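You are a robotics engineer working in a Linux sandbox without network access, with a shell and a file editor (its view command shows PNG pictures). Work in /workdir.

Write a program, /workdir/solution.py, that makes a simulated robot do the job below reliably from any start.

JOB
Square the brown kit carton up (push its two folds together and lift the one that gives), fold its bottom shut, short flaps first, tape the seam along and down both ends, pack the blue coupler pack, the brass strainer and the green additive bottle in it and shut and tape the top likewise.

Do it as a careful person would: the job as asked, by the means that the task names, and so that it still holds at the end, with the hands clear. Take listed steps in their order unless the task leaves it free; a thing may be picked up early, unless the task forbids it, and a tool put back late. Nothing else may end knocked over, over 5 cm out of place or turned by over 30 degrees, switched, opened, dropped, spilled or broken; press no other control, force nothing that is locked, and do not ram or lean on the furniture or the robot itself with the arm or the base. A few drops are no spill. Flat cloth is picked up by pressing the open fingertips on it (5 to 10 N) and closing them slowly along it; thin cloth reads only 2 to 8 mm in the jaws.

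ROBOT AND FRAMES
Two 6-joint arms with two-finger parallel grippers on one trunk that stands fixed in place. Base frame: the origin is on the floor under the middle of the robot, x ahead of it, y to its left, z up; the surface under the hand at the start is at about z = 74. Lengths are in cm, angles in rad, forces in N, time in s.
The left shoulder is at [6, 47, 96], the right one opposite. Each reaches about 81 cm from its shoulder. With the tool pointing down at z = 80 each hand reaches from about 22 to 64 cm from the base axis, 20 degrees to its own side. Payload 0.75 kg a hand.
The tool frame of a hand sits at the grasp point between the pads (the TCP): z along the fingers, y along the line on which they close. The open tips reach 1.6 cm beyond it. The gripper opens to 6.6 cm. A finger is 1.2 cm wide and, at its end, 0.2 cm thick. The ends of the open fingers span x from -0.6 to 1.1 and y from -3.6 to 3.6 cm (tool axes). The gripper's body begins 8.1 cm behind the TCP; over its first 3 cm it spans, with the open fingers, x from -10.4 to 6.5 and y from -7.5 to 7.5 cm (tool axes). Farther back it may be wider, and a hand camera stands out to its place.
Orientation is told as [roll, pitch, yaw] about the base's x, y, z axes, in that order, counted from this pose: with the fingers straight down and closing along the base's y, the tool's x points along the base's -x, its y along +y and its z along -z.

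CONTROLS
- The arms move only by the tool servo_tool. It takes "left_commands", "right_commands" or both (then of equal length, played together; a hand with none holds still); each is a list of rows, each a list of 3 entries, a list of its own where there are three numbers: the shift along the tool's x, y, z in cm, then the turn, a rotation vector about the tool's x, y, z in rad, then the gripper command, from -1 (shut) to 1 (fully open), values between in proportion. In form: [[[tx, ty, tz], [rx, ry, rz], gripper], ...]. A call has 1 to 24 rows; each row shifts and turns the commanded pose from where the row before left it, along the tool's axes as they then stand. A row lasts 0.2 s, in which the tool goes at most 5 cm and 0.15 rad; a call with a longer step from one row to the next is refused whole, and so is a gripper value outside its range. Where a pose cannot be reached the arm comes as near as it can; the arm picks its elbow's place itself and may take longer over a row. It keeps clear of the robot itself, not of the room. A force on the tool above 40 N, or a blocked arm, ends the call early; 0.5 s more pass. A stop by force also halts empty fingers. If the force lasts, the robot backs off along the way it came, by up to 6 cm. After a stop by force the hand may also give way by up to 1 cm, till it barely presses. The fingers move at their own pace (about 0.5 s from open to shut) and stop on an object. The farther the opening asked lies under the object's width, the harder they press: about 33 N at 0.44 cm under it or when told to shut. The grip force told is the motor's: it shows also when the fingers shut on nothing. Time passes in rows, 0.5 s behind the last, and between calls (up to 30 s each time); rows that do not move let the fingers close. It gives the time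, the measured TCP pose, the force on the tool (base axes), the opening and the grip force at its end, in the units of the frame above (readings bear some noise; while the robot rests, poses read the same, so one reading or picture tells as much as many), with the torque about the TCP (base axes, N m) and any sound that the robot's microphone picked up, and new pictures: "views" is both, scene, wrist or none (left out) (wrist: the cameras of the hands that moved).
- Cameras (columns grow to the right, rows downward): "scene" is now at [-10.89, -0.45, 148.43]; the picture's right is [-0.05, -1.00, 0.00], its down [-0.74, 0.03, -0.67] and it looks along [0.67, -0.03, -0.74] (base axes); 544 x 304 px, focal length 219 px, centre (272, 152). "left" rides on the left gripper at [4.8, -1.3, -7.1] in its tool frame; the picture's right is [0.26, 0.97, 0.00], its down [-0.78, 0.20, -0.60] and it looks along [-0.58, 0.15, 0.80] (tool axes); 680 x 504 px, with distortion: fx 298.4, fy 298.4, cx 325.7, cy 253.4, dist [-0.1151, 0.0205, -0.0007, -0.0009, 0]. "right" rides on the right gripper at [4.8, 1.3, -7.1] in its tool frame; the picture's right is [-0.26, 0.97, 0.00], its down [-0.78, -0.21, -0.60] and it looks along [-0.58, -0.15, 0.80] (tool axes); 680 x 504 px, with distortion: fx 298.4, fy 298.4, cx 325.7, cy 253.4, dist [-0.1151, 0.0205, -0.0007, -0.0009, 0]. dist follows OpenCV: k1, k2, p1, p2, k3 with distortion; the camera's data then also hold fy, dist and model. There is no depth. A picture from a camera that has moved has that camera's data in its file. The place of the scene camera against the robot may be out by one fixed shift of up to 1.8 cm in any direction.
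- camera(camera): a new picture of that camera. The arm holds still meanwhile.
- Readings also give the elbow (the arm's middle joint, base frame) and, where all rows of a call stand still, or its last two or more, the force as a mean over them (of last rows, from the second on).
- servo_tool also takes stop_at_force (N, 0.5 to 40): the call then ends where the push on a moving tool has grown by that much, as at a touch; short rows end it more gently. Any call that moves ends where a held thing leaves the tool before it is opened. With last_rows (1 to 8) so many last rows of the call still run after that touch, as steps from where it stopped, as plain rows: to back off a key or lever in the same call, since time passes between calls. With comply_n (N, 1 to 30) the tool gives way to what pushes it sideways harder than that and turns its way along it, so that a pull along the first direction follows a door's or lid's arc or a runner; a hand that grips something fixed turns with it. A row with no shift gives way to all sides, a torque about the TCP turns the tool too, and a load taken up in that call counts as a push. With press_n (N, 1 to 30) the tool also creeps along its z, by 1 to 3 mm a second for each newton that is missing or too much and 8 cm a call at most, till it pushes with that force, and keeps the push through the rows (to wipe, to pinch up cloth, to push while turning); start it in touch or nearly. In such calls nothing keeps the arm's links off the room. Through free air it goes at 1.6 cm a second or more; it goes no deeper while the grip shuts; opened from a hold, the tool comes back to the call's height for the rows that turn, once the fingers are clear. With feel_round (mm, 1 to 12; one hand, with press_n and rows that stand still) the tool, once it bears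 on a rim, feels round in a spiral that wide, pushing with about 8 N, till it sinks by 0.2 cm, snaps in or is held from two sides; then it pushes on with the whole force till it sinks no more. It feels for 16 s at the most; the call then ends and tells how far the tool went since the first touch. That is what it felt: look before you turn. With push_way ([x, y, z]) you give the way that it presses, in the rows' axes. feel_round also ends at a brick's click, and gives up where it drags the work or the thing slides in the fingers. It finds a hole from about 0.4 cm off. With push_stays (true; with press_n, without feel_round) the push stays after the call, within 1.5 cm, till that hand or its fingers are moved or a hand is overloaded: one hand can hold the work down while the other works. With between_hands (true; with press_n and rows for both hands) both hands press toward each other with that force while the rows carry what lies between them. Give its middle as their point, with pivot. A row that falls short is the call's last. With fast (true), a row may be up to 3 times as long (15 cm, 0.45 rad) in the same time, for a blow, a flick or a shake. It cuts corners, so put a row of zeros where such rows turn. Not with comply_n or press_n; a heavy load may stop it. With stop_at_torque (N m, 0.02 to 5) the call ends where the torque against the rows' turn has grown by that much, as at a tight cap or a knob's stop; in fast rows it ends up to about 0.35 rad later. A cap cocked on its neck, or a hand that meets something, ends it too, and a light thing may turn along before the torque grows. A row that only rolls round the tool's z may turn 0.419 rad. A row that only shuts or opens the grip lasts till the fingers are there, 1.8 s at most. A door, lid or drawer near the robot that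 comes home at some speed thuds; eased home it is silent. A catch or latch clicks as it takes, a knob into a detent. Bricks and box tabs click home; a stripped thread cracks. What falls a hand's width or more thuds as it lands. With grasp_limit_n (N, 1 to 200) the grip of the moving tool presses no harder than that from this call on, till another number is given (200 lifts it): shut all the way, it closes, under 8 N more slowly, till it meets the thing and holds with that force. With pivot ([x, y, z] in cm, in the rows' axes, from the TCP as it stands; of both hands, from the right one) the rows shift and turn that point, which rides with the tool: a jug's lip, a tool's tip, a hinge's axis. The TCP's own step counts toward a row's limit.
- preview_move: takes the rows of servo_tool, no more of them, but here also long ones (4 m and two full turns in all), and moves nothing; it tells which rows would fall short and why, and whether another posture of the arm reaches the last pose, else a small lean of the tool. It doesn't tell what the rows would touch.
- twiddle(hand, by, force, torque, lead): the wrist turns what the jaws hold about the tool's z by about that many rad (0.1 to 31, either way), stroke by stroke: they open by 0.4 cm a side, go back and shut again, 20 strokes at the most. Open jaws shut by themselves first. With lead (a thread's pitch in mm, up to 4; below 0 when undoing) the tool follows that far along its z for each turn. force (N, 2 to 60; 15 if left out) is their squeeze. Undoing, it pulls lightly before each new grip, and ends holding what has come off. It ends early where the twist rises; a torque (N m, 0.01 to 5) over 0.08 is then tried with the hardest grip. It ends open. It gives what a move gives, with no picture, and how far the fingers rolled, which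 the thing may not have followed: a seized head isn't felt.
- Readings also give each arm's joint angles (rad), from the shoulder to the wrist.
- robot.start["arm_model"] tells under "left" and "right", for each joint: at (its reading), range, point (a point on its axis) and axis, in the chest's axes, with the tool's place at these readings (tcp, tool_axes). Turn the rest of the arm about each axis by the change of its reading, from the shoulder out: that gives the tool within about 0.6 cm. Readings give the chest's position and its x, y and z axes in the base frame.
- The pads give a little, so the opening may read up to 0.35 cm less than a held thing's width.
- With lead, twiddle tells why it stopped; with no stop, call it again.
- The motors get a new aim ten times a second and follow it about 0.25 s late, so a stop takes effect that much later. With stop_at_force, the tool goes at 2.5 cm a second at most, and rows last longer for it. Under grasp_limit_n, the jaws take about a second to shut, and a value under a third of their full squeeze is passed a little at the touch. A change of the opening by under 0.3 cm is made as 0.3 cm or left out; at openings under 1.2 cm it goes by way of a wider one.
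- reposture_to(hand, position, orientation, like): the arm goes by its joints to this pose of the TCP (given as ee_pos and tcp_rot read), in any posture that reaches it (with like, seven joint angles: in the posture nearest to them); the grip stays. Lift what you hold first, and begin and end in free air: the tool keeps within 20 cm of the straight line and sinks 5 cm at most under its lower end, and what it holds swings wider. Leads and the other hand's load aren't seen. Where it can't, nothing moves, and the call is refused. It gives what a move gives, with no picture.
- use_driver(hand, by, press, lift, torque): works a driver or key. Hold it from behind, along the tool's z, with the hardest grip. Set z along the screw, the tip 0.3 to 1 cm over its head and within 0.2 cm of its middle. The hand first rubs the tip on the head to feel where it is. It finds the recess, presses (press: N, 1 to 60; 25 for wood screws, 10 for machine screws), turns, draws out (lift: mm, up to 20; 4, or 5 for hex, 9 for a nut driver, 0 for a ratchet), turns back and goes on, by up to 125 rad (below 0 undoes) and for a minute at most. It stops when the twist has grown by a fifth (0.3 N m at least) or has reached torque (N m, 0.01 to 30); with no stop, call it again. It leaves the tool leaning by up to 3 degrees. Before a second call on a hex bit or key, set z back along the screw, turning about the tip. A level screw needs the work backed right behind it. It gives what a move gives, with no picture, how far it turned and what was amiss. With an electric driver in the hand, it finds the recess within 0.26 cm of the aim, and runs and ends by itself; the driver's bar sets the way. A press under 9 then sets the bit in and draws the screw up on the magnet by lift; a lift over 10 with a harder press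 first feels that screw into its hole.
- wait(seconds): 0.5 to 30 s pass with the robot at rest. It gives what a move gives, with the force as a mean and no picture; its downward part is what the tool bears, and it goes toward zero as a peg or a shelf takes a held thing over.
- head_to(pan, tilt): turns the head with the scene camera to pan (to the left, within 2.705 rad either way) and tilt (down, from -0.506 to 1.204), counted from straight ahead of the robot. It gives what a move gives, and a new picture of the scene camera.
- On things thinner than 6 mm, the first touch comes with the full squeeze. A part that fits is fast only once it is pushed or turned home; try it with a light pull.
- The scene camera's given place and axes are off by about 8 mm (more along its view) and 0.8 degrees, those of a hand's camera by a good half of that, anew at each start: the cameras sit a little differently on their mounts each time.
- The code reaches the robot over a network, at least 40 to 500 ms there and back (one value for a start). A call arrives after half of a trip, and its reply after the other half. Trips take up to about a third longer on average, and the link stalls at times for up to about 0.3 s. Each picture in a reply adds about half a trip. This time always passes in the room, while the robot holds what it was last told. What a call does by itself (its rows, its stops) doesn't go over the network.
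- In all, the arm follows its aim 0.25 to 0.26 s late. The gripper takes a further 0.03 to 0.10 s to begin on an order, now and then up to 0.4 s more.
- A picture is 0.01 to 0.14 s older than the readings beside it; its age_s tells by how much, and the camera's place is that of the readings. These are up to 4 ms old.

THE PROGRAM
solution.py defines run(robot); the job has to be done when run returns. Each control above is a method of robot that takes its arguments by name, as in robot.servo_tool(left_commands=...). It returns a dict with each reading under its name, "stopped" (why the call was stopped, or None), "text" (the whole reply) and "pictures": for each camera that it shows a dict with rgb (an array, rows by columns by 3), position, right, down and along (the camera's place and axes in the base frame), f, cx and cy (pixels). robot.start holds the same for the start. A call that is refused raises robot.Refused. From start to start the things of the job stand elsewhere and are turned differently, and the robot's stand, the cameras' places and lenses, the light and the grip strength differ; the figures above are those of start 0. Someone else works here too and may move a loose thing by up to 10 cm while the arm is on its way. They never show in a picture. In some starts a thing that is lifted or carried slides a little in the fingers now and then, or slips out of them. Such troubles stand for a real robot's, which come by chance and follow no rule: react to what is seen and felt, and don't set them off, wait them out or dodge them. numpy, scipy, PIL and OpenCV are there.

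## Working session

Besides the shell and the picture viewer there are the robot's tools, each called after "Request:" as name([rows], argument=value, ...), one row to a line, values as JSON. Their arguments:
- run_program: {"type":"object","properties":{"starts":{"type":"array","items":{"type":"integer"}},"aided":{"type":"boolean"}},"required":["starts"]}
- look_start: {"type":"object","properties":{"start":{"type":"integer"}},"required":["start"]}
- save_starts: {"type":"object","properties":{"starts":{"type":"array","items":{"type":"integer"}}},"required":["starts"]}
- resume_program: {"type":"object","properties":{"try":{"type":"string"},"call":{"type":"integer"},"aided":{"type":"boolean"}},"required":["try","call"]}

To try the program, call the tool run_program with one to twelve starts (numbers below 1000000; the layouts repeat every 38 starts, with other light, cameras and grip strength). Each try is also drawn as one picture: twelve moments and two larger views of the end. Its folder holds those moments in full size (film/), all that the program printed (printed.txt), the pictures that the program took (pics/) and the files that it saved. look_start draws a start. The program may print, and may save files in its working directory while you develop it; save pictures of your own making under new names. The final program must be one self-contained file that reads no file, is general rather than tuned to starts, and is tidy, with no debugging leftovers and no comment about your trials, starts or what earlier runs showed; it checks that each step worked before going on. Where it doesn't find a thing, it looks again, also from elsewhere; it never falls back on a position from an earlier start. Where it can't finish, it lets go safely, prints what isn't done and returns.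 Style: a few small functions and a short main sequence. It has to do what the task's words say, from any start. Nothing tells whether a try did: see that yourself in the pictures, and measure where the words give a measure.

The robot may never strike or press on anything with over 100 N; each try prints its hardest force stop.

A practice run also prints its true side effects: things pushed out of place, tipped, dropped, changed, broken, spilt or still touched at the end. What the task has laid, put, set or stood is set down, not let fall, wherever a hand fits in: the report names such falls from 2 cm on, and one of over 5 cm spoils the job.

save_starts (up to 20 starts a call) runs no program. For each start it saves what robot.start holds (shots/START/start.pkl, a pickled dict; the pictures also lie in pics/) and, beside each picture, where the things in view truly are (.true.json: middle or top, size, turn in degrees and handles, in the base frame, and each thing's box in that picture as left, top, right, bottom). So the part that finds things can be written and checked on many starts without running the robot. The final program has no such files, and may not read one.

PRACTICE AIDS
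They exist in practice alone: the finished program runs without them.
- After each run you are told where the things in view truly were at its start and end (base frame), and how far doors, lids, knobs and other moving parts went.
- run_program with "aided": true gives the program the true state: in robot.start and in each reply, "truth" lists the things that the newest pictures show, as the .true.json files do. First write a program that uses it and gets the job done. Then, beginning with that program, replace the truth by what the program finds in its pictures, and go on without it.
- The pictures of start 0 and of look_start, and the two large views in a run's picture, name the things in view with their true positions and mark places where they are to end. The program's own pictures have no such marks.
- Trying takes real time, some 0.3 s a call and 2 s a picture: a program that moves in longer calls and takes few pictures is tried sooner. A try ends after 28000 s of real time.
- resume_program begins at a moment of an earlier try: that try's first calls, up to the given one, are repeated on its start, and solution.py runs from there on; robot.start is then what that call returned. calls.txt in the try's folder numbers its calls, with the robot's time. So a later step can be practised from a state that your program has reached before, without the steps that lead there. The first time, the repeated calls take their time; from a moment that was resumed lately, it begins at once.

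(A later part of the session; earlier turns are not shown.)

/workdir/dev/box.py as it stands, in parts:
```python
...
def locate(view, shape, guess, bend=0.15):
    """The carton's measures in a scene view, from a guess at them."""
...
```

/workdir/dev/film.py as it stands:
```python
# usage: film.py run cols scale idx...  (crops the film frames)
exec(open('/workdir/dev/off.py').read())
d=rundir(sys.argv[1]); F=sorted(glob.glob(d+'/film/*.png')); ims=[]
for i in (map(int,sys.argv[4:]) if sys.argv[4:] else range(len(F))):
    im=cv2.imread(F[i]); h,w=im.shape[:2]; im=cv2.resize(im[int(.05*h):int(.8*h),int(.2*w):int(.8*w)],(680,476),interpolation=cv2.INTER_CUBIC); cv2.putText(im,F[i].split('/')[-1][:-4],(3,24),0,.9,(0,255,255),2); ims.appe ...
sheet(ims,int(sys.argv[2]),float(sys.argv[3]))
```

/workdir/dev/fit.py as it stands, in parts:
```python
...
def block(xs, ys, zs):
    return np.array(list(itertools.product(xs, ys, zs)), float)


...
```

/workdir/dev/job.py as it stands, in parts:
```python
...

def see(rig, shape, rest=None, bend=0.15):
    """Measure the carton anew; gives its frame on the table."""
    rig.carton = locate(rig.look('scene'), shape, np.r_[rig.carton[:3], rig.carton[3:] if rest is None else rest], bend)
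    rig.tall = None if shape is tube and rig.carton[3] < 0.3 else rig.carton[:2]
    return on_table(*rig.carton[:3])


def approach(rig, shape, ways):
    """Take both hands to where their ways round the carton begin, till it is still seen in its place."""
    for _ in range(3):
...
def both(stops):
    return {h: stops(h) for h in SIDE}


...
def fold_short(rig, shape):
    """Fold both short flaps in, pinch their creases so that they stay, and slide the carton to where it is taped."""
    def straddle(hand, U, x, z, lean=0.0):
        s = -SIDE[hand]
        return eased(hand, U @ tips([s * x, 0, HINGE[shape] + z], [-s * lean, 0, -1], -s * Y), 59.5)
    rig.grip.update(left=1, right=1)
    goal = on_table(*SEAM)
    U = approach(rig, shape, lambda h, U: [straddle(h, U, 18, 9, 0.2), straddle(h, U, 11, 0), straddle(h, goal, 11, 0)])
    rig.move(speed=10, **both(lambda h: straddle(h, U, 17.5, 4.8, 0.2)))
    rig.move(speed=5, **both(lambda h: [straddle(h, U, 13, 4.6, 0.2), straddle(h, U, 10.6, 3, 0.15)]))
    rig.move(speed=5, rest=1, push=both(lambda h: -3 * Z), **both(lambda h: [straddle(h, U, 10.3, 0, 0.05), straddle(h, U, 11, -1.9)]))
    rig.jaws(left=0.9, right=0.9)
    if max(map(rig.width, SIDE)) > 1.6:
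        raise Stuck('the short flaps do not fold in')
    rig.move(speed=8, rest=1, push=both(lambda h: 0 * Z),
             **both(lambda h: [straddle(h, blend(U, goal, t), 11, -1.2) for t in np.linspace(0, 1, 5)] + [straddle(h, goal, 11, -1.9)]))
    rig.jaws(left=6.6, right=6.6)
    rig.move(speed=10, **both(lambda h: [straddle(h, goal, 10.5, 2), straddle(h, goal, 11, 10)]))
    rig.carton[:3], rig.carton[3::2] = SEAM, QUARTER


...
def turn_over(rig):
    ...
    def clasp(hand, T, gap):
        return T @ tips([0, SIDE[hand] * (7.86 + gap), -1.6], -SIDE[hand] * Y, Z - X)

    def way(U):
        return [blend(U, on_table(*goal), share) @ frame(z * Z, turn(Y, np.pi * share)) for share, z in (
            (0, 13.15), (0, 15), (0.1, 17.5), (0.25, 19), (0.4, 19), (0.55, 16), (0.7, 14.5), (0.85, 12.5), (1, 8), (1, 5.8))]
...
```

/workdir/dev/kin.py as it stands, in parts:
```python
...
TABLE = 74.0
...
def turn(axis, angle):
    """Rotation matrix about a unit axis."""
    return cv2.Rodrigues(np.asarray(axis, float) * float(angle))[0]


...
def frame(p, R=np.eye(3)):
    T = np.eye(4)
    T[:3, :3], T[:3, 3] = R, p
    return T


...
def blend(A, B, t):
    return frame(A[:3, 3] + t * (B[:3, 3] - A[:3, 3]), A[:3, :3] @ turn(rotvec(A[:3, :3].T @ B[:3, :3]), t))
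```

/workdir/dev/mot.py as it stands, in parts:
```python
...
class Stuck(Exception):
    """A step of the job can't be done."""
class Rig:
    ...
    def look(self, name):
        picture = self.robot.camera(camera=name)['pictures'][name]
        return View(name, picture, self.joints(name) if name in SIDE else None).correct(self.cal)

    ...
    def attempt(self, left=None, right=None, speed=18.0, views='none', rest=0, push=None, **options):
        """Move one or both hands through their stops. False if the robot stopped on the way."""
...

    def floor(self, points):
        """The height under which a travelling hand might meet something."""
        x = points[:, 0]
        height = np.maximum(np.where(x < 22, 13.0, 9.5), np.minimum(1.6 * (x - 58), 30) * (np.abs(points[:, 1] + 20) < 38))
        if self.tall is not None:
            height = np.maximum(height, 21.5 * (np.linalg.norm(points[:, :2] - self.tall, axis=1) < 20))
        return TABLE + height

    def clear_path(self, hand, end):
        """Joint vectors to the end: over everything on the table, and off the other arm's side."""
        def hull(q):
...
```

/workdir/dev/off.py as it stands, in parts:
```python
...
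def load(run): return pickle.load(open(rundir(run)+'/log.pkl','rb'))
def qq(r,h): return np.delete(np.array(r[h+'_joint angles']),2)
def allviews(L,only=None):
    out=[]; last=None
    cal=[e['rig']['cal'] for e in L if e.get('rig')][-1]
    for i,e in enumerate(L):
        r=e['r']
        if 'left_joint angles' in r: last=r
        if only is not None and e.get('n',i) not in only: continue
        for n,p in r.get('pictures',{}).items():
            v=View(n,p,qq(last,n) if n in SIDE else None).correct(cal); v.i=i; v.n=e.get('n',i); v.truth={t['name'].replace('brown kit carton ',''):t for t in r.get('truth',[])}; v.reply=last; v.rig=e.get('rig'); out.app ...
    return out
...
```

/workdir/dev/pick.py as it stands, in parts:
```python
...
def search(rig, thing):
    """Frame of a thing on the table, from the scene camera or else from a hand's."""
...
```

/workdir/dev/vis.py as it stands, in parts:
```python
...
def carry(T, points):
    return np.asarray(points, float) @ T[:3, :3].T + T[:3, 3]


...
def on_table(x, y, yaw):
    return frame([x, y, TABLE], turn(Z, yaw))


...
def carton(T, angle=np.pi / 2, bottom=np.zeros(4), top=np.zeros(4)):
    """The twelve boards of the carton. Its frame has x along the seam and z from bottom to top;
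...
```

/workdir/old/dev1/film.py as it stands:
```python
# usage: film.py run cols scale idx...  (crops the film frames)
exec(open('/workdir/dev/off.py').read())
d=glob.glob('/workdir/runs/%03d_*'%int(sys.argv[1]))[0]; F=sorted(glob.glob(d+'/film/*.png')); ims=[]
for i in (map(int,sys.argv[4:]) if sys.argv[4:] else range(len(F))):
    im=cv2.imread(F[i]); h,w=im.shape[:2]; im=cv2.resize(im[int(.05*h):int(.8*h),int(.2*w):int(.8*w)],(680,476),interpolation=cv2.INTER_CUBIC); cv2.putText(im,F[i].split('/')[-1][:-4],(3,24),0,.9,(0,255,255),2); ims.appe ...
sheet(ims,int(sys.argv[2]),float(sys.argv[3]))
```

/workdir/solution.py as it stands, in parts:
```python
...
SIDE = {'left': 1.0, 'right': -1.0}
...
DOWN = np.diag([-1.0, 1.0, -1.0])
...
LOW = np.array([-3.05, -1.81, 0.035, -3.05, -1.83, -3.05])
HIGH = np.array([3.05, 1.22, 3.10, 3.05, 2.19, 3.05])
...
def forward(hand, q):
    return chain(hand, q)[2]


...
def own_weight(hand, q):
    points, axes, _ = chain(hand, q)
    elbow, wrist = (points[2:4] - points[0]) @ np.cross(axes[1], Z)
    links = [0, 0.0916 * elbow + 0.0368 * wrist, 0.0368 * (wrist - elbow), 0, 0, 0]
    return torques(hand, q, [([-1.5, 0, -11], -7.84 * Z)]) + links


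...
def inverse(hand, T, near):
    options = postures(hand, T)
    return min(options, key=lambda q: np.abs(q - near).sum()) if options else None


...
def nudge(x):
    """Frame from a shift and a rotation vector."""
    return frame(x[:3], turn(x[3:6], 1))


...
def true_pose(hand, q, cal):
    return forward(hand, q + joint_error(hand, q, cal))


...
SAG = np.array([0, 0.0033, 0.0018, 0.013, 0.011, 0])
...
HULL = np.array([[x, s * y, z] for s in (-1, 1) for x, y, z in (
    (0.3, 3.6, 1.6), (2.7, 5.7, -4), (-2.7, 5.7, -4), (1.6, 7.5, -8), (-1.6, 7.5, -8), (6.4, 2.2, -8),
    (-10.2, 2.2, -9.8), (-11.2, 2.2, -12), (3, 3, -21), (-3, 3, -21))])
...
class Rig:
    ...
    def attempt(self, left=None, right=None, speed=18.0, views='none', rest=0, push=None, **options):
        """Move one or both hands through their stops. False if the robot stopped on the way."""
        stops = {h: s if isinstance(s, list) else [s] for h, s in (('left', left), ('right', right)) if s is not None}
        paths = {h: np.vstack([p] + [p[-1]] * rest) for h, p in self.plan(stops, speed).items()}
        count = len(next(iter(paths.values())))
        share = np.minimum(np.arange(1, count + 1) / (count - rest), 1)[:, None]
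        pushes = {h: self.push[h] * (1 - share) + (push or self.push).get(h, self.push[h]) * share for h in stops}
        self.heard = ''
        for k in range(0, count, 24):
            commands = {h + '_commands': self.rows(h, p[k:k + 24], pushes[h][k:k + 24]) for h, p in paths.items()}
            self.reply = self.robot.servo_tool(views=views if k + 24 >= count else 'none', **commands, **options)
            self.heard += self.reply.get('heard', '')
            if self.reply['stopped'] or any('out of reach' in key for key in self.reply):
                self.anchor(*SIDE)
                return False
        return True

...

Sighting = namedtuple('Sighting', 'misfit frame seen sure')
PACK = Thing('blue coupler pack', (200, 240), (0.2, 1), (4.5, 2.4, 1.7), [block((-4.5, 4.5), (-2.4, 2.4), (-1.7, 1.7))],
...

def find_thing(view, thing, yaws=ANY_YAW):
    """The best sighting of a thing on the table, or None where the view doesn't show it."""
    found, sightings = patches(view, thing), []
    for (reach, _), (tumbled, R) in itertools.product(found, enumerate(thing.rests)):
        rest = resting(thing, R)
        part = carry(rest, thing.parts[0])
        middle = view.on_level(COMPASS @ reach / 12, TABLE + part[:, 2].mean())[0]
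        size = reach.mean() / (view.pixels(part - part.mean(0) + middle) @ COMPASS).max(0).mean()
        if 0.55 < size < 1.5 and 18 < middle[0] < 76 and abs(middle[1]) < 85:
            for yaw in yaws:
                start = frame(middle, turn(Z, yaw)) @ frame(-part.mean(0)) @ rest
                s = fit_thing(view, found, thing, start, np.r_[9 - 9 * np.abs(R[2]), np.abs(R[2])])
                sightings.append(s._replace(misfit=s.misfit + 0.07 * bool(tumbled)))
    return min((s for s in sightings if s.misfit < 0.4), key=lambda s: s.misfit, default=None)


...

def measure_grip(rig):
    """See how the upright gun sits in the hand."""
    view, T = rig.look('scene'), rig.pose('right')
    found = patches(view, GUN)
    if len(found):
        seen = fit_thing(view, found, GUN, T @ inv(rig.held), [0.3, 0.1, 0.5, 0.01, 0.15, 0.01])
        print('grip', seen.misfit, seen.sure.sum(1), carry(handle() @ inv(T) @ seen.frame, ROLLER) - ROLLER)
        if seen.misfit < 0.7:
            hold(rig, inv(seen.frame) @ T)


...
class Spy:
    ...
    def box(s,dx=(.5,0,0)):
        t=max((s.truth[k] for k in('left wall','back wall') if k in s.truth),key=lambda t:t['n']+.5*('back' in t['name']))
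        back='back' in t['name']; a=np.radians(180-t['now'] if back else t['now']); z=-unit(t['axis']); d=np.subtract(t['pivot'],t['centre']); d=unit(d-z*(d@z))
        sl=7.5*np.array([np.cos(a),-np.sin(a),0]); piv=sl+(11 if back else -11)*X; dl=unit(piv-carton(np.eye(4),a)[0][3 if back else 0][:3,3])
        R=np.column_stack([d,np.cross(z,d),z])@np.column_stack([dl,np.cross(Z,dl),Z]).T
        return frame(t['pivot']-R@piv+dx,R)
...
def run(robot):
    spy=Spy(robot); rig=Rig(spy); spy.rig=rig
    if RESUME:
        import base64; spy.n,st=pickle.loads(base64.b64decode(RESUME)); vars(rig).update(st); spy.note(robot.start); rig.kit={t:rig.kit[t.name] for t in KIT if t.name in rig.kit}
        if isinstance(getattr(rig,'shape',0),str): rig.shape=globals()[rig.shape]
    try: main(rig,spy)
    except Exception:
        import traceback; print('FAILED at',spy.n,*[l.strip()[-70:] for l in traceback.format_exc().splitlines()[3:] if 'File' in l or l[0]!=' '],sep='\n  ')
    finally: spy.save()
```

```bash
cd /workdir; cat dev/calls.py; tail -12 runs/054_start19/calls.txt | cut -c1-200; python3 - <<'E'
exec(open('/workdir/dev/off.py').read())
L=load('54')
for e in L[1:]:
    r=e['r']
    if 'left_ee_pos' in r: print(e['n'],e['name'],r['left_ee_pos'],r['right_ee_pos'],r['left_wrist_force'],r['right_wrist_force'],r['left_grip_width'],r['right_grip_width'],r.get('stopped'),[k for k in r if 'reach' in k])
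print(L[-1]['r']['text'][:600])
print(L[-3]['r']['text'][:600])
E
python3 dev/film.py 54 3 0.6 3 5 7 9 10 11
```

```text
exec(open('dev/off.py').read())
for run,a,b in [map(int,sys.argv[1:4])]:
  for e in load(run)[1:]:
    if not a<=e['n']<b: continue
    r=e['r']; t={t['name'].replace('brown kit carton ',''):t for t in r['truth']}
    o=[]
    for h in SIDE:
        q=qq(r,h); cal=e['rig']['cal'][h]; c=inverse(h,e['rig']['aim'][h],q); tip=lambda q:carry(true_pose(h,q,cal),TIP)
        o+=[h[0],tip(q),'e',(tip(q)-tip(e['rig']['goal'][h])).round(1),'c',(tip(c)-tip(q)).round(1),np.round(r[h+'_wrist_force']),(1000*(c-q)).astype(int)]
    print(e['n'],t['back wall']['pivot'],*o)
106 191.6 s wait
107 192.7 s wait
108 198.3 s servo_tool
109 202.1 s servo_tool
110 202.2 s camera
111 203.9 s servo_tool
112 206.1 s servo_tool
113 208.0 s servo_tool
114 210.0 s servo_tool
115 211.3 s servo_tool
116 212.2 s reposture_to
117 213.0 s reposture_to
107 wait [29.9, 8.89, 98.25] [49.85, -23.36, 98.9] [1.4, -2.4, -2.2] [0.8, 0.7, -2.3] 6.6 6.6 None []
108 servo_tool [16.18, 4.48, 100.16] [46.83, -21.25, 98.48] [-2.8, 3.0, 0.1] [1.3, -0.5, -2.3] 6.6 6.6 None []
109 servo_tool [31.67, 9.71, 102.6] [48.73, -23.16, 102.88] [-3.2, 4.3, -2.7] [-0.3, 0.4, -2.4] 6.6 6.6 None []
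111 servo_tool [31.78, 9.21, 98.42] [48.39, -22.76, 98.5] [1.8, -0.9, 1.6] [5.3, 2.5, 1.1] 6.6 6.6 None []
112 servo_tool [34.96, 3.03, 97.16] [45.66, -17.25, 97.38] [-3.6, 6.9, 1.7] [1.4, -1.8, 4.1] 6.55 6.55 None []
113 servo_tool [34.87, 3.04, 91.93] [45.0, -16.23, 92.22] [3.1, -2.5, 4.2] [0.4, 2.5, 4.0] 6.6 6.6 None []
114 servo_tool [34.68, 3.19, 91.53] [44.93, -16.24, 92.02] [1.8, -3.8, 10.5] [-2.0, 0.7, 2.6] 0.92 0.92 None []
115 servo_tool [34.37, 3.06, 91.57] [45.01, -16.17, 92.22] [0.0, -1.5, 0.8] [-1.6, -0.5, -0.3] 0.9 0.92 stopped in row 1 (left hand): the held thing left the tool; the commanded pose is now the measured one []
116 reposture_to [34.38, 3.06, 91.57] [45.01, -16.16, 92.22] [-1.1, 0.2, -0.9] [-1.1, -0.3, -0.7] 0.9 0.9 None []
117 reposture_to [34.38, 3.06, 91.58] [45.01, -16.16, 92.22] [-0.5, 1.4, -1.1] [1.1, 1.5, -0.6] 0.92 0.9 None []
t: 213.0
left_ee_pos: [34.38, 3.06, 91.58]
left_tcp_rot: [-0.028, 0.095, -2.639]
left_wrist_force: [-0.5, 1.4, -1.1]
left_wrist_torque: [-0.07, -0.16, 0.02]
left_grip_width: 0.92
left_grasp_force: 4.5
left_joint angles: [1.033, 0.661, 0.0, 1.063, -0.096, 1.443, -1.592]
left_elbow: [17.81, 27.1, 116.0]
right_ee_pos: [45.01, -16.16, 92.22]
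right_tcp_rot: [-0.016, 0.042, 0.562]
right_wrist_force: [1.1, 1.5, -0.6]
right_wrist_torque: [-0.04, 0.13, -0.01]
right_grip_width: 0.9
right_grasp_force: 6.0
right_joint angles: [0.674, 0.569, 0.0, 1.199, -0.01, 1.417, 0.112]
right_elbow: [22.6, -33.82, 118.
t: 211.3
left_ee_pos: [34.37, 3.06, 91.57]
left_tcp_rot: [-0.028, 0.092, -2.639]
left_wrist_force: [0.0, -1.5, 0.8]
left_wrist_torque: [-0.05, 0.06, 0.02]
left_grip_width: 0.9
left_grasp_force: 4.2
left_joint angles: [1.033, 0.661, 0.0, 1.063, -0.096, 1.443, -1.592]
left_elbow: [17.81, 27.1, 116.0]
right_ee_pos: [45.01, -16.17, 92.22]
right_tcp_rot: [-0.016, 0.042, 0.564]
right_wrist_force: [-1.6, -0.5, -0.3]
right_wrist_torque: [0.01, -0.03, 0.02]
right_grip_width: 0.92
right_grasp_force: 5.2
right_joint angles: [0.674, 0.569, 0.0, 1.199, -0.01, 1.417, 0.112]
right_elbow: [22.6, -33.82, 118.1
```

View /workdir/tmp/a.png

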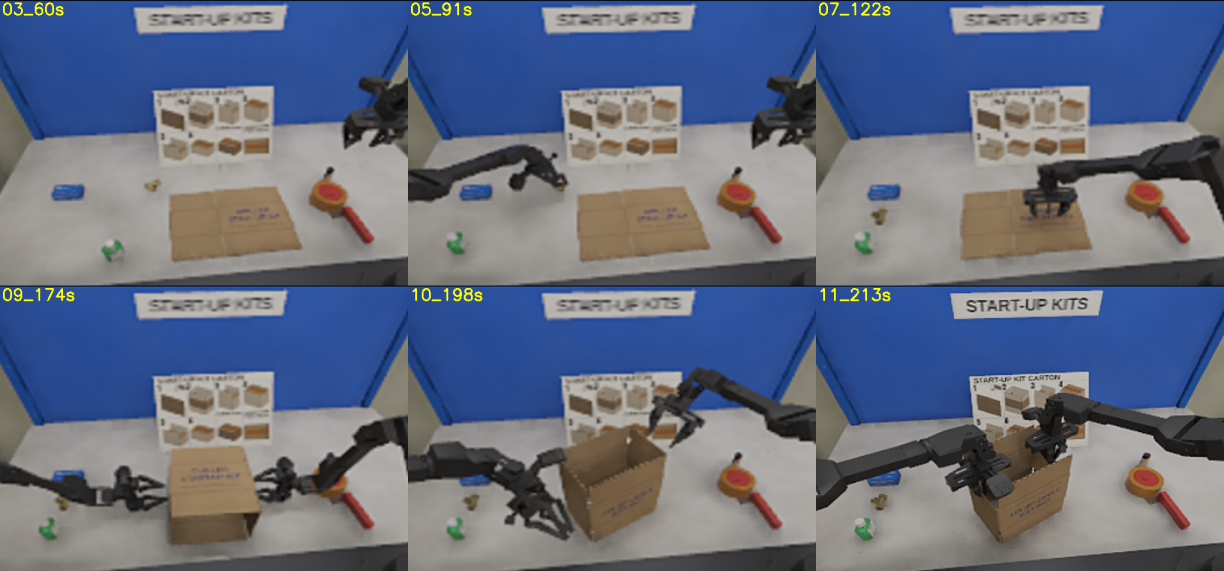

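```bash
cd /workdir; python3 - <<'E'
import re
def sub(f,a,b):
    s=open(f).read(); assert s.count(a)==1,(f,a,s.count(a)); open(f,'w').write(s.replace(a,b))
open('dev/ed.py','w').write('''def sub(f,a,b):
    f='/workdir/dev/%s.py'%f; s=open(f).read(); assert s.count(a)==1,(f,a,s.count(a)); open(f,'w').write(s.replace(a,b))
def fn(f,name,new):
    """replace a top-level function or a method"""
    import re
    f='/workdir/dev/%s.py'%f; s=open(f).read()
    m=re.search(r'^( *)def %s\\(.*\\n(?:\\1 +.*\\n|\\n(?=\\1 +))*'%name,s,re.M); assert m,name
    open(f,'w').write(s[:m.start()]+new.strip('\\n')+'\\n'+s[m.end():] if new else s[:m.start()]+s[m.end():].lstrip('\\n'))
''')
exec(open('dev/ed.py').read())
fn('mot','move','''
    def move(self, tries=1, **motion):
        if not any(self.attempt(**motion) for _ in range(tries)):
            raise Stuck('an arm was stopped on its way')
''')
fn('mot','floor','''
    def floor(self, points):
        """The height under which a travelling hand might meet something."""
        x = points[:, 0]
        height = np.maximum(np.where(x < 22, 13.0, 9.5), np.minimum(1.6 * (x - 58), 30) * (np.abs(points[:, 1] + 20) < 38))
        if self.tall is not None:
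            U, extent = self.tall
            height = np.maximum(height, (extent[2] + 1.5) * (np.abs(carry(inv(U), points))[:, :2] < extent[:2] + 5).all(1))
        return TABLE + height
''')
fn('job','see','''
def see(rig, shape, rest=None, bend=0.15):
    """Measure the carton anew; gives its frame on the table."""
    rig.carton = locate(rig.look('scene'), shape, np.r_[rig.carton[:3], rig.carton[3:] if rest is None else rest], bend)
    U = on_table(*rig.carton[:3])
    corners = np.vstack([carry(inv(U) @ T, block(*zip(-half, half))) for T, half in zip(*shape(rig.carton))])
    rig.tall = U, np.abs(corners).max(0)
    return U
''')
sub('job','''    rig.move(speed=8, rest=1, push=both(lambda h: 0 * Z),
             **both(lambda h: [straddle(h, blend(U, goal, t), 11, -1.2) for t in np.linspace(0, 1, 5)] + [straddle(h, goal, 11, -1.9)]))
''','''    rig.push = both(lambda h: 0 * Z)
    for share, z in ((0.1, -1.2), (0.4, -1.2), (0.7, -1.2), (1, -1.2), (1, -1.9)):
        rig.move(tries=3, speed=8, **both(lambda h: straddle(h, blend(U, goal, share), 11, z)))
''')
E
LAST=7 ./mk -r 53.19 106 main
```

```text
resume runs/053_start19 106
```

Request:
resume_program(try="053_start19", call=106, aided=true)

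```text
start 19: the program ran to its end; ended at 193 s after 1 calls; force stops 0; side effects: none; picture: runs/055_start19/film.png
truly, at the start (base frame, cm): brown kit carton middle [40.0, -7.5, 74.2], turned -90.0 degrees; blue coupler pack middle [53.9, 27.3, 75.7], turned -37.0 degrees; brown kit carton inside top [35.0, -7.5, 81.8], turned -90.0 degrees; brass strainer middle [57.4, 8.2, 75.2], turned 121.0 degrees; green additive bottle middle [30.4, 18.5, 77.9], turned 127.0 degrees; brown kit carton left bottom flap middle [31.0, -4.0, 74.8], turned to 0.0 degrees (shut 90.0, open 0.0); brown kit carton front bottom flap middle [30.6, -7.5, 74.2], turned to 0.0 degrees (shut 90.0, open 0.0); brown kit carton back bottom flap middle [30.6, -22.5, 75.1], turned to 0.0 degrees (shut 90.0, open 0.0); brown kit carton left wall middle [40.0, -4.0, 74.8], turned to 2.0 degrees (shut 90.0, open 0.0); brown kit carton back wall middle [40.0, -22.5, 75.1], turned to 178.0 degrees (shut 90.0, open 0.0); brown kit carton left top flap middle [49.0, -4.0, 74.8], turned to 0.0 degrees (shut 90.0, open 0.0); brown kit carton front top flap middle [49.4, -7.5, 74.2], turned to 0.0 degrees (shut 90.0, open 0.0); brown kit carton back top flap middle [49.4, -22.5, 75.1], turned to 0.0 degrees (shut 90.0, open 0.0)
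truly, at the end (base frame, cm): brown kit carton middle [33.0, -10.3, 87.1], turned -63.0 degrees; blue coupler pack middle [56.6, 36.2, 75.7], turned -91.0 degrees; brown kit carton inside top [39.8, -6.8, 92.1], turned -63.0 degrees; brass strainer middle [46.0, 36.1, 75.2], turned 1.0 degrees; green additive bottle middle [34.7, 36.1, 77.9], turned -180.0 degrees; brown kit carton left bottom flap middle [34.7, 3.3, 96.1], turned to -0.0 degrees (shut 90.0, open 0.0); brown kit carton right bottom flap middle [44.9, -16.6, 96.1], turned to 0.0 degrees (shut 90.0, open 0.0); brown kit carton left wall middle [34.7, 3.3, 87.1], turned to 90.6 degrees (shut 90.0, open 0.0); brown kit carton right wall middle [44.9, -16.6, 87.1], turned to 90.6 degrees (shut 90.0, open 0.0); brown kit carton back bottom flap middle [46.6, -3.1, 96.5], turned to 0.1 degrees (shut 90.0, open 0.0); brown kit carton front bottom flap middle [33.0, -10.3, 96.5], turned to 0.0 degrees (shut 90.0, open 0.0); brown kit carton left top flap middle [34.7, 3.3, 78.2], turned to -0.0 degrees (shut 90.0, open 0.0); brown kit carton right top flap middle [44.9, -16.6, 78.2], turned to 0.0 degrees (shut 90.0, open 0.0); brown kit carton back wall middle [46.6, -3.1, 87.1], turned to 89.4 degrees (shut 90.0, open 0.0); brown kit carton back top flap middle [46.6, -3.1, 77.8], turned to 0.1 degrees (shut 90.0, open 0.0); brown kit carton front top flap middle [33.0, -10.3, 77.8], turned to 0.1 degrees (shut 90.0, open 0.0)
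truly, parts that move: brown kit carton left bottom flap turns from 90 (shut) to 0 (open) degrees: 0 at the start, 0 to 0 on the way, -0 at the end; brown kit carton front bottom flap turns from 90 (shut) to 0 (open) degrees: 0 at the start, 0 to 0 on the way, 0 at the end; brown kit carton back bottom flap turns from 90 (shut) to 0 (open) degrees: 0 at the start, 0 to 0.1 on the way, 0.1 at the end; brown kit carton left wall turns from 90 (shut) to 0 (open) degrees: 2 at the start, 2 to 90.6 on the way, 90.6 at the end; brown kit carton back wall turns from 90 (shut) to 0 (open) degrees: 178 at the start, 89.4 to 178 on the way, 89.4 at the end; brown kit carton left top flap turns from 90 (shut) to 0 (open) degrees: 0 at the start, 0 to 0 on the way, -0 at the end; brown kit carton front top flap turns from 90 (shut) to 0 (open) degrees: 0 at the start, 0 to 0.1 on the way, 0.1 at the end; brown kit carton back top flap turns from 90 (shut) to 0 (open) degrees: 0 at the start, 0 to 0.1 on the way, 0.1 at the end
== step 4 from call 107 t=192
FAILED at
  107
  File "solution.py", line 1279, in main
  File "solution.py", line 1274, in <lambda>
  File "solution.py", line 1075, in fold_short
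  File "solution.py", line 928, in approach
  File "solution.py", line 456, in travel
  File "solution.py", line 448, in clear_path
  File "solution.py", line 448, in <lambda>
  File "solution.py", line 435, in floor
  IndexError: invalid index to scalar variable.
```

```bash
cd /workdir; cat > dev/dry.py <<'E'
# usage: dry.py RUN CALL : runs solution.py on a kinematic fake robot from that moment (vision stubbed)
exec(open('/workdir/dev/off.py').read())
import copy
L=load(sys.argv[1]); n=int(sys.argv[2]); e=[e for e in L if e.get('n',0)==n][0]
pics=dict(load('53.19')[0]['r']['pictures'])
for f in L:
    if f.get('n',0)<=n: pics.update(f['r'].get('pictures',{}))
class Fake:
    class Refused(Exception): pass
    def __init__(s):
        s.start=s.r=dict(e['r'],heard='rip snap'); s.q={h:qq(s.r,h) for h in SIDE}; s.aim=copy.deepcopy(e['rig']['aim']); s.cal=e['rig']['cal']; s.n=n; s.w=dict(left=0,right=2.17)
    def out(s,names):
        for h in SIDE:
            T=forward(h,s.q[h]); s.r[h+'_joint angles']=list(np.insert(s.q[h],2,0)); s.r[h+'_ee_pos']=list(T[:3,3]); s.r[h+'_tcp_rot']=list(Rotation.from_matrix(T[:3,:3]@DOWN).as_euler('xyz'))
        s.n+=1
        return dict(s.r,stopped=None,pictures={k:pics[k] for k in names if k in pics})
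    def servo_tool(s,views='none',**k):
        for h in SIDE:
            w=set()
            for r in k.get(h+'_commands',[]):
                s.aim[h]=s.aim[h]@nudge(np.r_[r[0],r[1]]); q=inverse(h,s.aim[h],s.q[h])
                if q is None: w.add('far'); continue
                s.q[h]=q+SAG*own_weight(h,q); s.r[h+'_grip_width']=(r[2]+1)*3.3 or s.w[h]
                P=carry(true_pose(h,s.q[h],s.cal[h]),HULL[1:10])
                if P[:,2].min()<74.5: w.add('table')
                if ((P[:,0]<20)&(P[:,2]<85)).any(): w.add('plate')
                if ((q<LOW+.02)|(q>HIGH-.02)).any(): w.add('limit%s'%np.flatnonzero((q<LOW+.02)|(q>HIGH-.02)))
            if w: print('  WARN',s.n+1,h,w)
        return s.out({'none':[],'wrist':[h for h in SIDE if h+'_commands' in k],'scene':['scene'],'both':['scene']+[h for h in SIDE if h+'_commands' in k]}[views])
    def camera(s,camera): return s.out([camera])
    def head_to(s,**k): return s.out(['scene'])
    def wait(s,**k): return s.out([])
    def reposture_to(s,hand,like,**k): s.q[hand]=np.delete(like,2); s.aim[hand]=forward(hand,s.q[hand]); return s.out([])
os.chdir('/workdir/tmp'); g={}; exec(compile(open('/workdir/solution.py').read(),'solution.py','exec'),g); fake=Fake()
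R=g['Rig']; box={}
def init(s,r,_i=R.__init__): _i(s,r); box['rig']=s
R.__init__=init
g['locate']=lambda v,shape,guess,*a,**k: np.array(guess,float)
g['find_thing']=lambda v,t,*a,**k: g['Sighting'](0.1,box['rig'].home if t is g['GUN'] else box['rig'].kit.get(t),0,0)
g['measure_grip']=lambda *a:0
def hov(*a,_h=g['hover']):
    p=_h(*a); fake.w['left']=p[2]; return p
g['hover']=hov
if os.path.exists('/workdir/dev/drystubs.py'): exec(open('/workdir/dev/drystubs.py').read())
g['run'](fake); print('dry done')
E
python3 - <<'E'
exec(open('/workdir/dev/ed.py').read())
sub('dbg',"    try: main","        if not isinstance(rig.tall,tuple): rig.tall=(on_table(*rig.carton[:3]),np.array([11.4,7.9,26]))\n    try: main")
E
sed -i "s/ and os.environ.get('DRY')/ and not os.environ.get('NODRY')/" mk; LAST=12 ./mk -r 53.19 106 main
```

```text
resume runs/053_start19 106
== step 4 from call 107 t=191
== step 5 from call 122 t=191
== step 6 from call 132 t=191
== step 7 from call 170 t=191
  WARN 179 right {'plate'}
  WARN 182 left {'limit[5]'}
  WARN 183 left {'limit[5]'}
  WARN 184 left {'limit[5]'}
  WARN 185 left {'limit[5]'}
  WARN 186 left {'limit[5]'}
== step 8 from call 188 t=191
== step 9 from call 197 t=191
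== step 10 from call 249 t=191
== step 11 from call 263 t=191
== step 12 from call 273 t=191
== end 311
dry done
```

```bash
cd /workdir; cat dev/e22.py; python3 - <<'E'
exec(open('/workdir/dev/off.py').read())
for L,a,b in((pickle.load(open('tmp/log.pkl','rb')),170,188),(load('50'),150,166)):
  for e in L[1:]:
    if a<=e['n']<b and 'left_joint angles' in e['r']: print(e['n'],qq(e['r'],'left'),qq(e['r'],'right'), carry(true_pose('right',qq(e['r'],'right'),e['rig']['cal']['right']),HULL)[:,[0,2]].min(0))
E
```

```text
def main(rig,spy):
    U=stand(spy); top=18.9; H=frame(.5*Z)@H0
    G=frame([42.1,-50.1,76.9],turn(Z,np.radians(5)))
    rig.move(left=frame(6*Z)@rig.target('left'),right=frame([4,-22,8])@rig.target('right'),push={'left':0*Z})
    rig.move(right=rig.posture('right',[frame(16*Z)@G@H,G@H]),speed=12)
    rig.move(right=G@H,speed=6,rest=1); rig.load['right']=[]; rig.point['right']=TIP
    rig.jaws(right=6.6); rig.move(right=frame(15*Z)@G@H,left=frame([0,10,5])@rig.target('left'),views='both'); spy.state('gun back'); U=stand(spy)
    def clasp(T,h,gap): s=SIDE[h]; return T@tips([0,s*(7.86+gap),-1.6],[0,-s,0],[-1,0,1])
    W=frame([38,-3,TABLE],turn(Z,-.37))
    at=lambda t,z:blend(U,W,t)@frame(z*Z,turn(Y,np.pi*t))
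    T0=at(0,13.15); way=[at(0,15),at(.1,17.5)]+[at(t,19) for t in (.25,.4)]+[at(.55,16),at(.7,14.5),at(.85,12.5),at(1,8),at(1,5.9)]
    rig.move(left=postures('left',frame(6*Z)@clasp(T0,'left',5))[1],right=postures('right',frame(6*Z)@clasp(T0,'right',5))[0])
    rig.move(speed=8,**{h:[clasp(T0,h,3),clasp(T0,h,0)] for h in SIDE})
    sq=lambda f:{h:-SIDE[h]*f*U[:3,1] for h in SIDE}
    rig.move(speed=.3,push=sq(10),**{h:clasp(T0,h,-.1) for h in SIDE})
    for w in way:
        if not rig.move(speed=6,views='scene',**{h:[clasp(T,h,-.1) for T in [w]] for h in SIDE}): return
        B=inv(w)@spy.box(); print(spy.n,B[:3,3],B[:3,2],[(rig.goal[h]-rig.joints(h))[5].round(3) for h in SIDE],[rig.reply[h+'_wrist_force'] for h in SIDE])
    rig.move(speed=4,push=sq(0),views='both',**{h:clasp(way[-1],h,2.5) for h in SIDE}); spy.state('rel')
170 [ 0.62  0.37  1.31  0.55  1.38 -1.45] [-0.3   0.09  2.75  2.56  0.64  0.18] [19.72 82.4 ]
171 [0.45 0.91 1.39 1.5  1.57 0.13] [ 0.5   0.43  2.59  2.44  1.51 -0.74] [20.6  81.51]
172 [0.45 0.91 1.39 1.5  1.57 0.13] [ 0.5   0.43  2.59  2.44  1.51 -0.74] [20.6  81.51]
173 [0.56 1.06 1.3  1.57 1.49 0.05] [ 0.63  0.71  2.38  2.58  1.55 -0.78] [22.45 75.29]
174 [0.59 1.06 1.3  1.57 1.49 0.05] [ 0.64  0.71  2.37  2.58  1.55 -0.78] [22.61 75.51]
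175 [0.59 0.98 1.34 1.56 1.49 0.08] [ 0.64  0.6   2.41  2.57  1.5  -0.76] [22.43 78.36]
176 [0.58 0.9  1.41 1.56 1.49 0.4 ] [ 0.66  0.5   2.44  2.6   1.44 -0.41] [22.07 79.33]
177 [0.58 0.82 1.49 1.56 1.49 0.87] [0.7  0.42 2.46 2.62 1.38 0.09] [22.32 80.92]
178 [0.57 0.78 1.54 1.57 1.5  1.32] [0.73 0.39 2.46 2.65 1.36 0.57] [20.94 81.81]
179 [0.56 0.86 1.56 1.57 1.51 1.74] [0.75 0.52 2.42 2.66 1.43 1.  ] [18.51 81.52]
180 [0.56 0.87 1.57 1.56 1.51 2.19] [0.75 0.55 2.4  2.66 1.44 1.47] [17.66 81.55]
181 [0.55 0.91 1.53 1.56 1.51 2.65] [0.73 0.61 2.36 2.64 1.46 1.93] [18.41 80.2 ]
182 [0.54 1.02 1.46 1.56 1.52 3.05] [0.72 0.77 2.29 2.63 1.54 2.36] [20.84 77.19]
183 [0.54 1.08 1.43 1.57 1.52 3.03] [0.72 0.85 2.25 2.64 1.58 2.33] [20.84 74.97]
184 [0.47 1.05 1.45 1.53 1.54 3.03] [0.68 0.85 2.32 2.6  1.62 2.31] [19.93 74.74]
185 [ 0.4   0.79  1.56  1.48  1.59 -0.05] [0.61 0.4  2.55 2.52 1.45 2.43] [18.81 85.43]
186 [ 0.38  0.59  1.55  1.46  1.61 -2.9 ] [ 0.58 -0.02  2.57  2.41  1.15  2.69] [18.5  94.88]
187 [ 0.38  0.59  1.55  1.46  1.61 -2.9 ] [ 0.58 -0.02  2.57  2.41  1.15  2.69] [18.5  94.88]
150 [ 0.74  0.96  0.34  0.54  1.67 -1.2 ] [-0.32  0.39  2.64  2.66  0.65  0.03] [21.6  75.48]
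151 [ 0.59  0.57  0.91  0.56  1.61 -1.42] [-0.32 -0.28  2.56  0.92  0.36  1.87] [21.35 90.53]
152 [ 0.49  0.89  0.94 -0.78 -0.4  -2.31] [0.14 0.16 2.58 1.87 1.05 0.27] [24.8  83.61]
153 [ 0.43  1.08  0.95 -1.58 -1.6  -2.82] [ 0.41  0.42  2.58  2.44  1.46 -0.69] [21.7  81.16]
154 [ 0.56  1.22  0.86 -1.63 -1.51 -2.85] [ 0.54  0.7   2.36  2.55  1.55 -0.79] [24.21 75.84]
155 [ 0.56  1.22  0.85 -1.63 -1.51 -2.84] [ 0.54  0.7   2.36  2.55  1.55 -0.78] [24.26 75.72]
156 [ 0.56  1.19  0.9  -1.62 -1.51 -2.84] [ 0.55  0.64  2.38  2.54  1.5  -0.75] [24.13 77.27]
157 [ 0.56  1.07  1.05 -1.61 -1.5  -2.56] [ 0.58  0.54  2.42  2.56  1.44 -0.41] [23.67 78.26]
158 [ 0.55  0.98  1.2  -1.6  -1.49 -2.13] [0.62 0.45 2.44 2.58 1.39 0.09] [23.78 80.19]
159 [ 0.55  0.92  1.31 -1.6  -1.49 -1.71] [0.66 0.42 2.45 2.59 1.37 0.56] [22.23 81.23]
160 [ 0.54  0.92  1.38 -1.59 -1.48 -1.32] [0.68 0.5  2.43 2.62 1.44 0.99] [19.73 81.78]
161 [ 0.54  0.92  1.44 -1.59 -1.48 -0.89] [0.68 0.54 2.41 2.61 1.45 1.46] [18.76 81.8 ]
162 [ 0.53  0.93  1.46 -1.59 -1.48 -0.46] [0.67 0.59 2.38 2.6  1.48 1.92] [19.3  80.56]
163 [ 0.52  1.03  1.43 -1.58 -1.49 -0.06] [0.67 0.76 2.31 2.59 1.55 2.35] [21.44 77.55]
164 [ 0.52  1.08  1.39 -1.58 -1.49 -0.07] [0.66 0.84 2.27 2.59 1.59 2.33] [21.59 75.39]
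165 [ 0.47  1.08  1.41 -1.61 -1.52 -0.09] [0.62 0.84 2.35 2.53 1.66 2.29] [20.25 75.21]
```

```bash
cd /workdir; python3 - <<'E'
exec(open('/workdir/dev/ed.py').read())
sub('job',"-SIDE[hand] * Y, Z - X)","-SIDE[hand] * Y, Z + SIDE[hand] * X)")
sub('job',"[blend(U, on_table(*goal), share) @ frame(z * Z, turn(Y, np.pi * share)) for","[blend(U, on_table(*goal), share) @ frame([2.5 * np.sin(np.pi * share), 0, z], turn(Y, np.pi * share)) for")
E
LAST=7 ./mk -r 53.19 106 main
```

```text
resume runs/053_start19 106
== step 4 from call 107 t=191
== step 5 from call 122 t=191
== step 6 from call 132 t=191
== step 7 from call 170 t=191
== end 188
dry done
```

Request:
resume_program(try="053_start19", call=106, aided=true)

```text
start 19: the program ran to its end; ended at 362 s after 85 calls; force stops 0; side effects: none; picture: runs/056_start19/film.png
truly, at the start (base frame, cm): brown kit carton middle [40.0, -7.5, 74.2], turned -90.0 degrees; blue coupler pack middle [53.9, 27.3, 75.7], turned -37.0 degrees; brown kit carton inside top [35.0, -7.5, 81.8], turned -90.0 degrees; brass strainer middle [57.4, 8.2, 75.2], turned 121.0 degrees; green additive bottle middle [30.4, 18.5, 77.9], turned 127.0 degrees; brown kit carton left bottom flap middle [31.0, -4.0, 74.8], turned to 0.0 degrees (shut 90.0, open 0.0); brown kit carton front bottom flap middle [30.6, -7.5, 74.2], turned to 0.0 degrees (shut 90.0, open 0.0); brown kit carton back bottom flap middle [30.6, -22.5, 75.1], turned to 0.0 degrees (shut 90.0, open 0.0); brown kit carton left wall middle [40.0, -4.0, 74.8], turned to 2.0 degrees (shut 90.0, open 0.0); brown kit carton back wall middle [40.0, -22.5, 75.1], turned to 178.0 degrees (shut 90.0, open 0.0); brown kit carton left top flap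 middle [49.0, -4.0, 74.8], turned to 0.0 degrees (shut 90.0, open 0.0); brown kit carton front top flap middle [49.4, -7.5, 74.2], turned to 0.0 degrees (shut 90.0, open 0.0); brown kit carton back top flap middle [49.4, -22.5, 75.1], turned to 0.0 degrees (shut 90.0, open 0.0)
truly, at the end (base frame, cm): brown kit carton middle [34.4, -9.4, 79.7], turned 159.0 degrees; blue coupler pack middle [56.6, 36.2, 75.7], turned -91.0 degrees; brown kit carton inside top [37.2, -2.2, 74.8], turned 159.0 degrees; brass strainer middle [46.0, 36.1, 75.2], turned 1.0 degrees; green additive bottle middle [34.7, 36.1, 77.9], turned -180.0 degrees; brown kit carton front top flap middle [34.5, -9.4, 89.1], turned to 1.0 degrees (shut 90.0, open 0.0); brown kit carton back top flap middle [39.2, 5.1, 89.1], turned to 1.1 degrees (shut 90.0, open 0.0); brown kit carton right top flap middle [26.4, 1.8, 88.7], turned to 0.0 degrees (shut 90.0, open 0.0); brown kit carton back wall middle [39.3, 5.2, 79.7], turned to 92.6 degrees (shut 90.0, open 0.0); brown kit carton left top flap middle [47.3, -6.1, 88.7], turned to -0.0 degrees (shut 90.0, open 0.0); brown kit carton right wall middle [26.4, 1.9, 79.7], turned to 87.4 degrees (shut 90.0, open 0.0); brown kit carton left wall middle [47.3, -6.1, 79.7], turned to 87.4 degrees (shut 90.0, open 0.0); brown kit carton back bottom flap middle [37.9, 1.6, 74.2], turned to 90.5 degrees (shut 90.0, open 0.0); brown kit carton front bottom flap middle [35.8, -5.8, 74.2], turned to 90.5 degrees (shut 90.0, open 0.0); brown kit carton left bottom flap middle [43.7, -4.9, 75.1], turned to 98.7 degrees (shut 90.0, open 0.0); brown kit carton right bottom flap middle [30.0, 0.7, 75.1], turned to 98.4 degrees (shut 90.0, open 0.0)
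truly, parts that move: brown kit carton left bottom flap turns from 90 (shut) to 0 (open) degrees: 0 at the start, 0 to 166.5 on the way, 98.7 at the end; brown kit carton front bottom flap turns from 90 (shut) to 0 (open) degrees: 0 at the start, 0 to 90.6 on the way, 90.5 at the end; brown kit carton back bottom flap turns from 90 (shut) to 0 (open) degrees: 0 at the start, 0 to 90.5 on the way, 90.5 at the end; brown kit carton left wall turns from 90 (shut) to 0 (open) degrees: 2 at the start, 2 to 90.6 on the way, 87.4 at the end; brown kit carton back wall turns from 90 (shut) to 0 (open) degrees: 178 at the start, 89.4 to 178 on the way, 92.6 at the end; brown kit carton left top flap turns from 90 (shut) to 0 (open) degrees: 0 at the start, 0 to 0 on the way, -0 at the end; brown kit carton front top flap turns from 90 (shut) to 0 (open) degrees: 0 at the start, 0 to 1.7 on the way, 1 at the end; brown kit carton back top flap turns from 90 (shut) to 0 (open) degrees: 0 at the start, -0.5 to 1.2 on the way, 1.1 at the end
== step 4 from call 107 t=192
locate upended [40.38 -6.69] [-62.  -1.   2.   4.   3.] 126 144
  STOPPED 115 stopped in row 1 (right hand): the held thing left the tool; the commanded pose is now the measured one
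== step 5 from call 125 t=223
locate upended [38.08 -4.85] [-22.  90.   1.  90.   2.] 130 156
locate upended [38.14 -4.71] [-21.  90.  90.  90.  90.] 87 89
== step 6 from call 135 t=242
locate upended [37.92 -4.57] [-21.  90.  90.  90.  90.] 85 92
grip 0.9528375801237114 [19. 19.] [ 0.07 -0.02 -3.57]
locate upended [37.51 -2.53] [-20.  90.  90.  90.  90.] 104 130
== step 7 from call 173 t=328
locate upended [37.56 -2.54] [-20.  90.  90.  90.  90.] 103 130
locate upright [37.04 -2.01] [-20.  -2.   1.  -1.   2.] 125 124
== end 191
```

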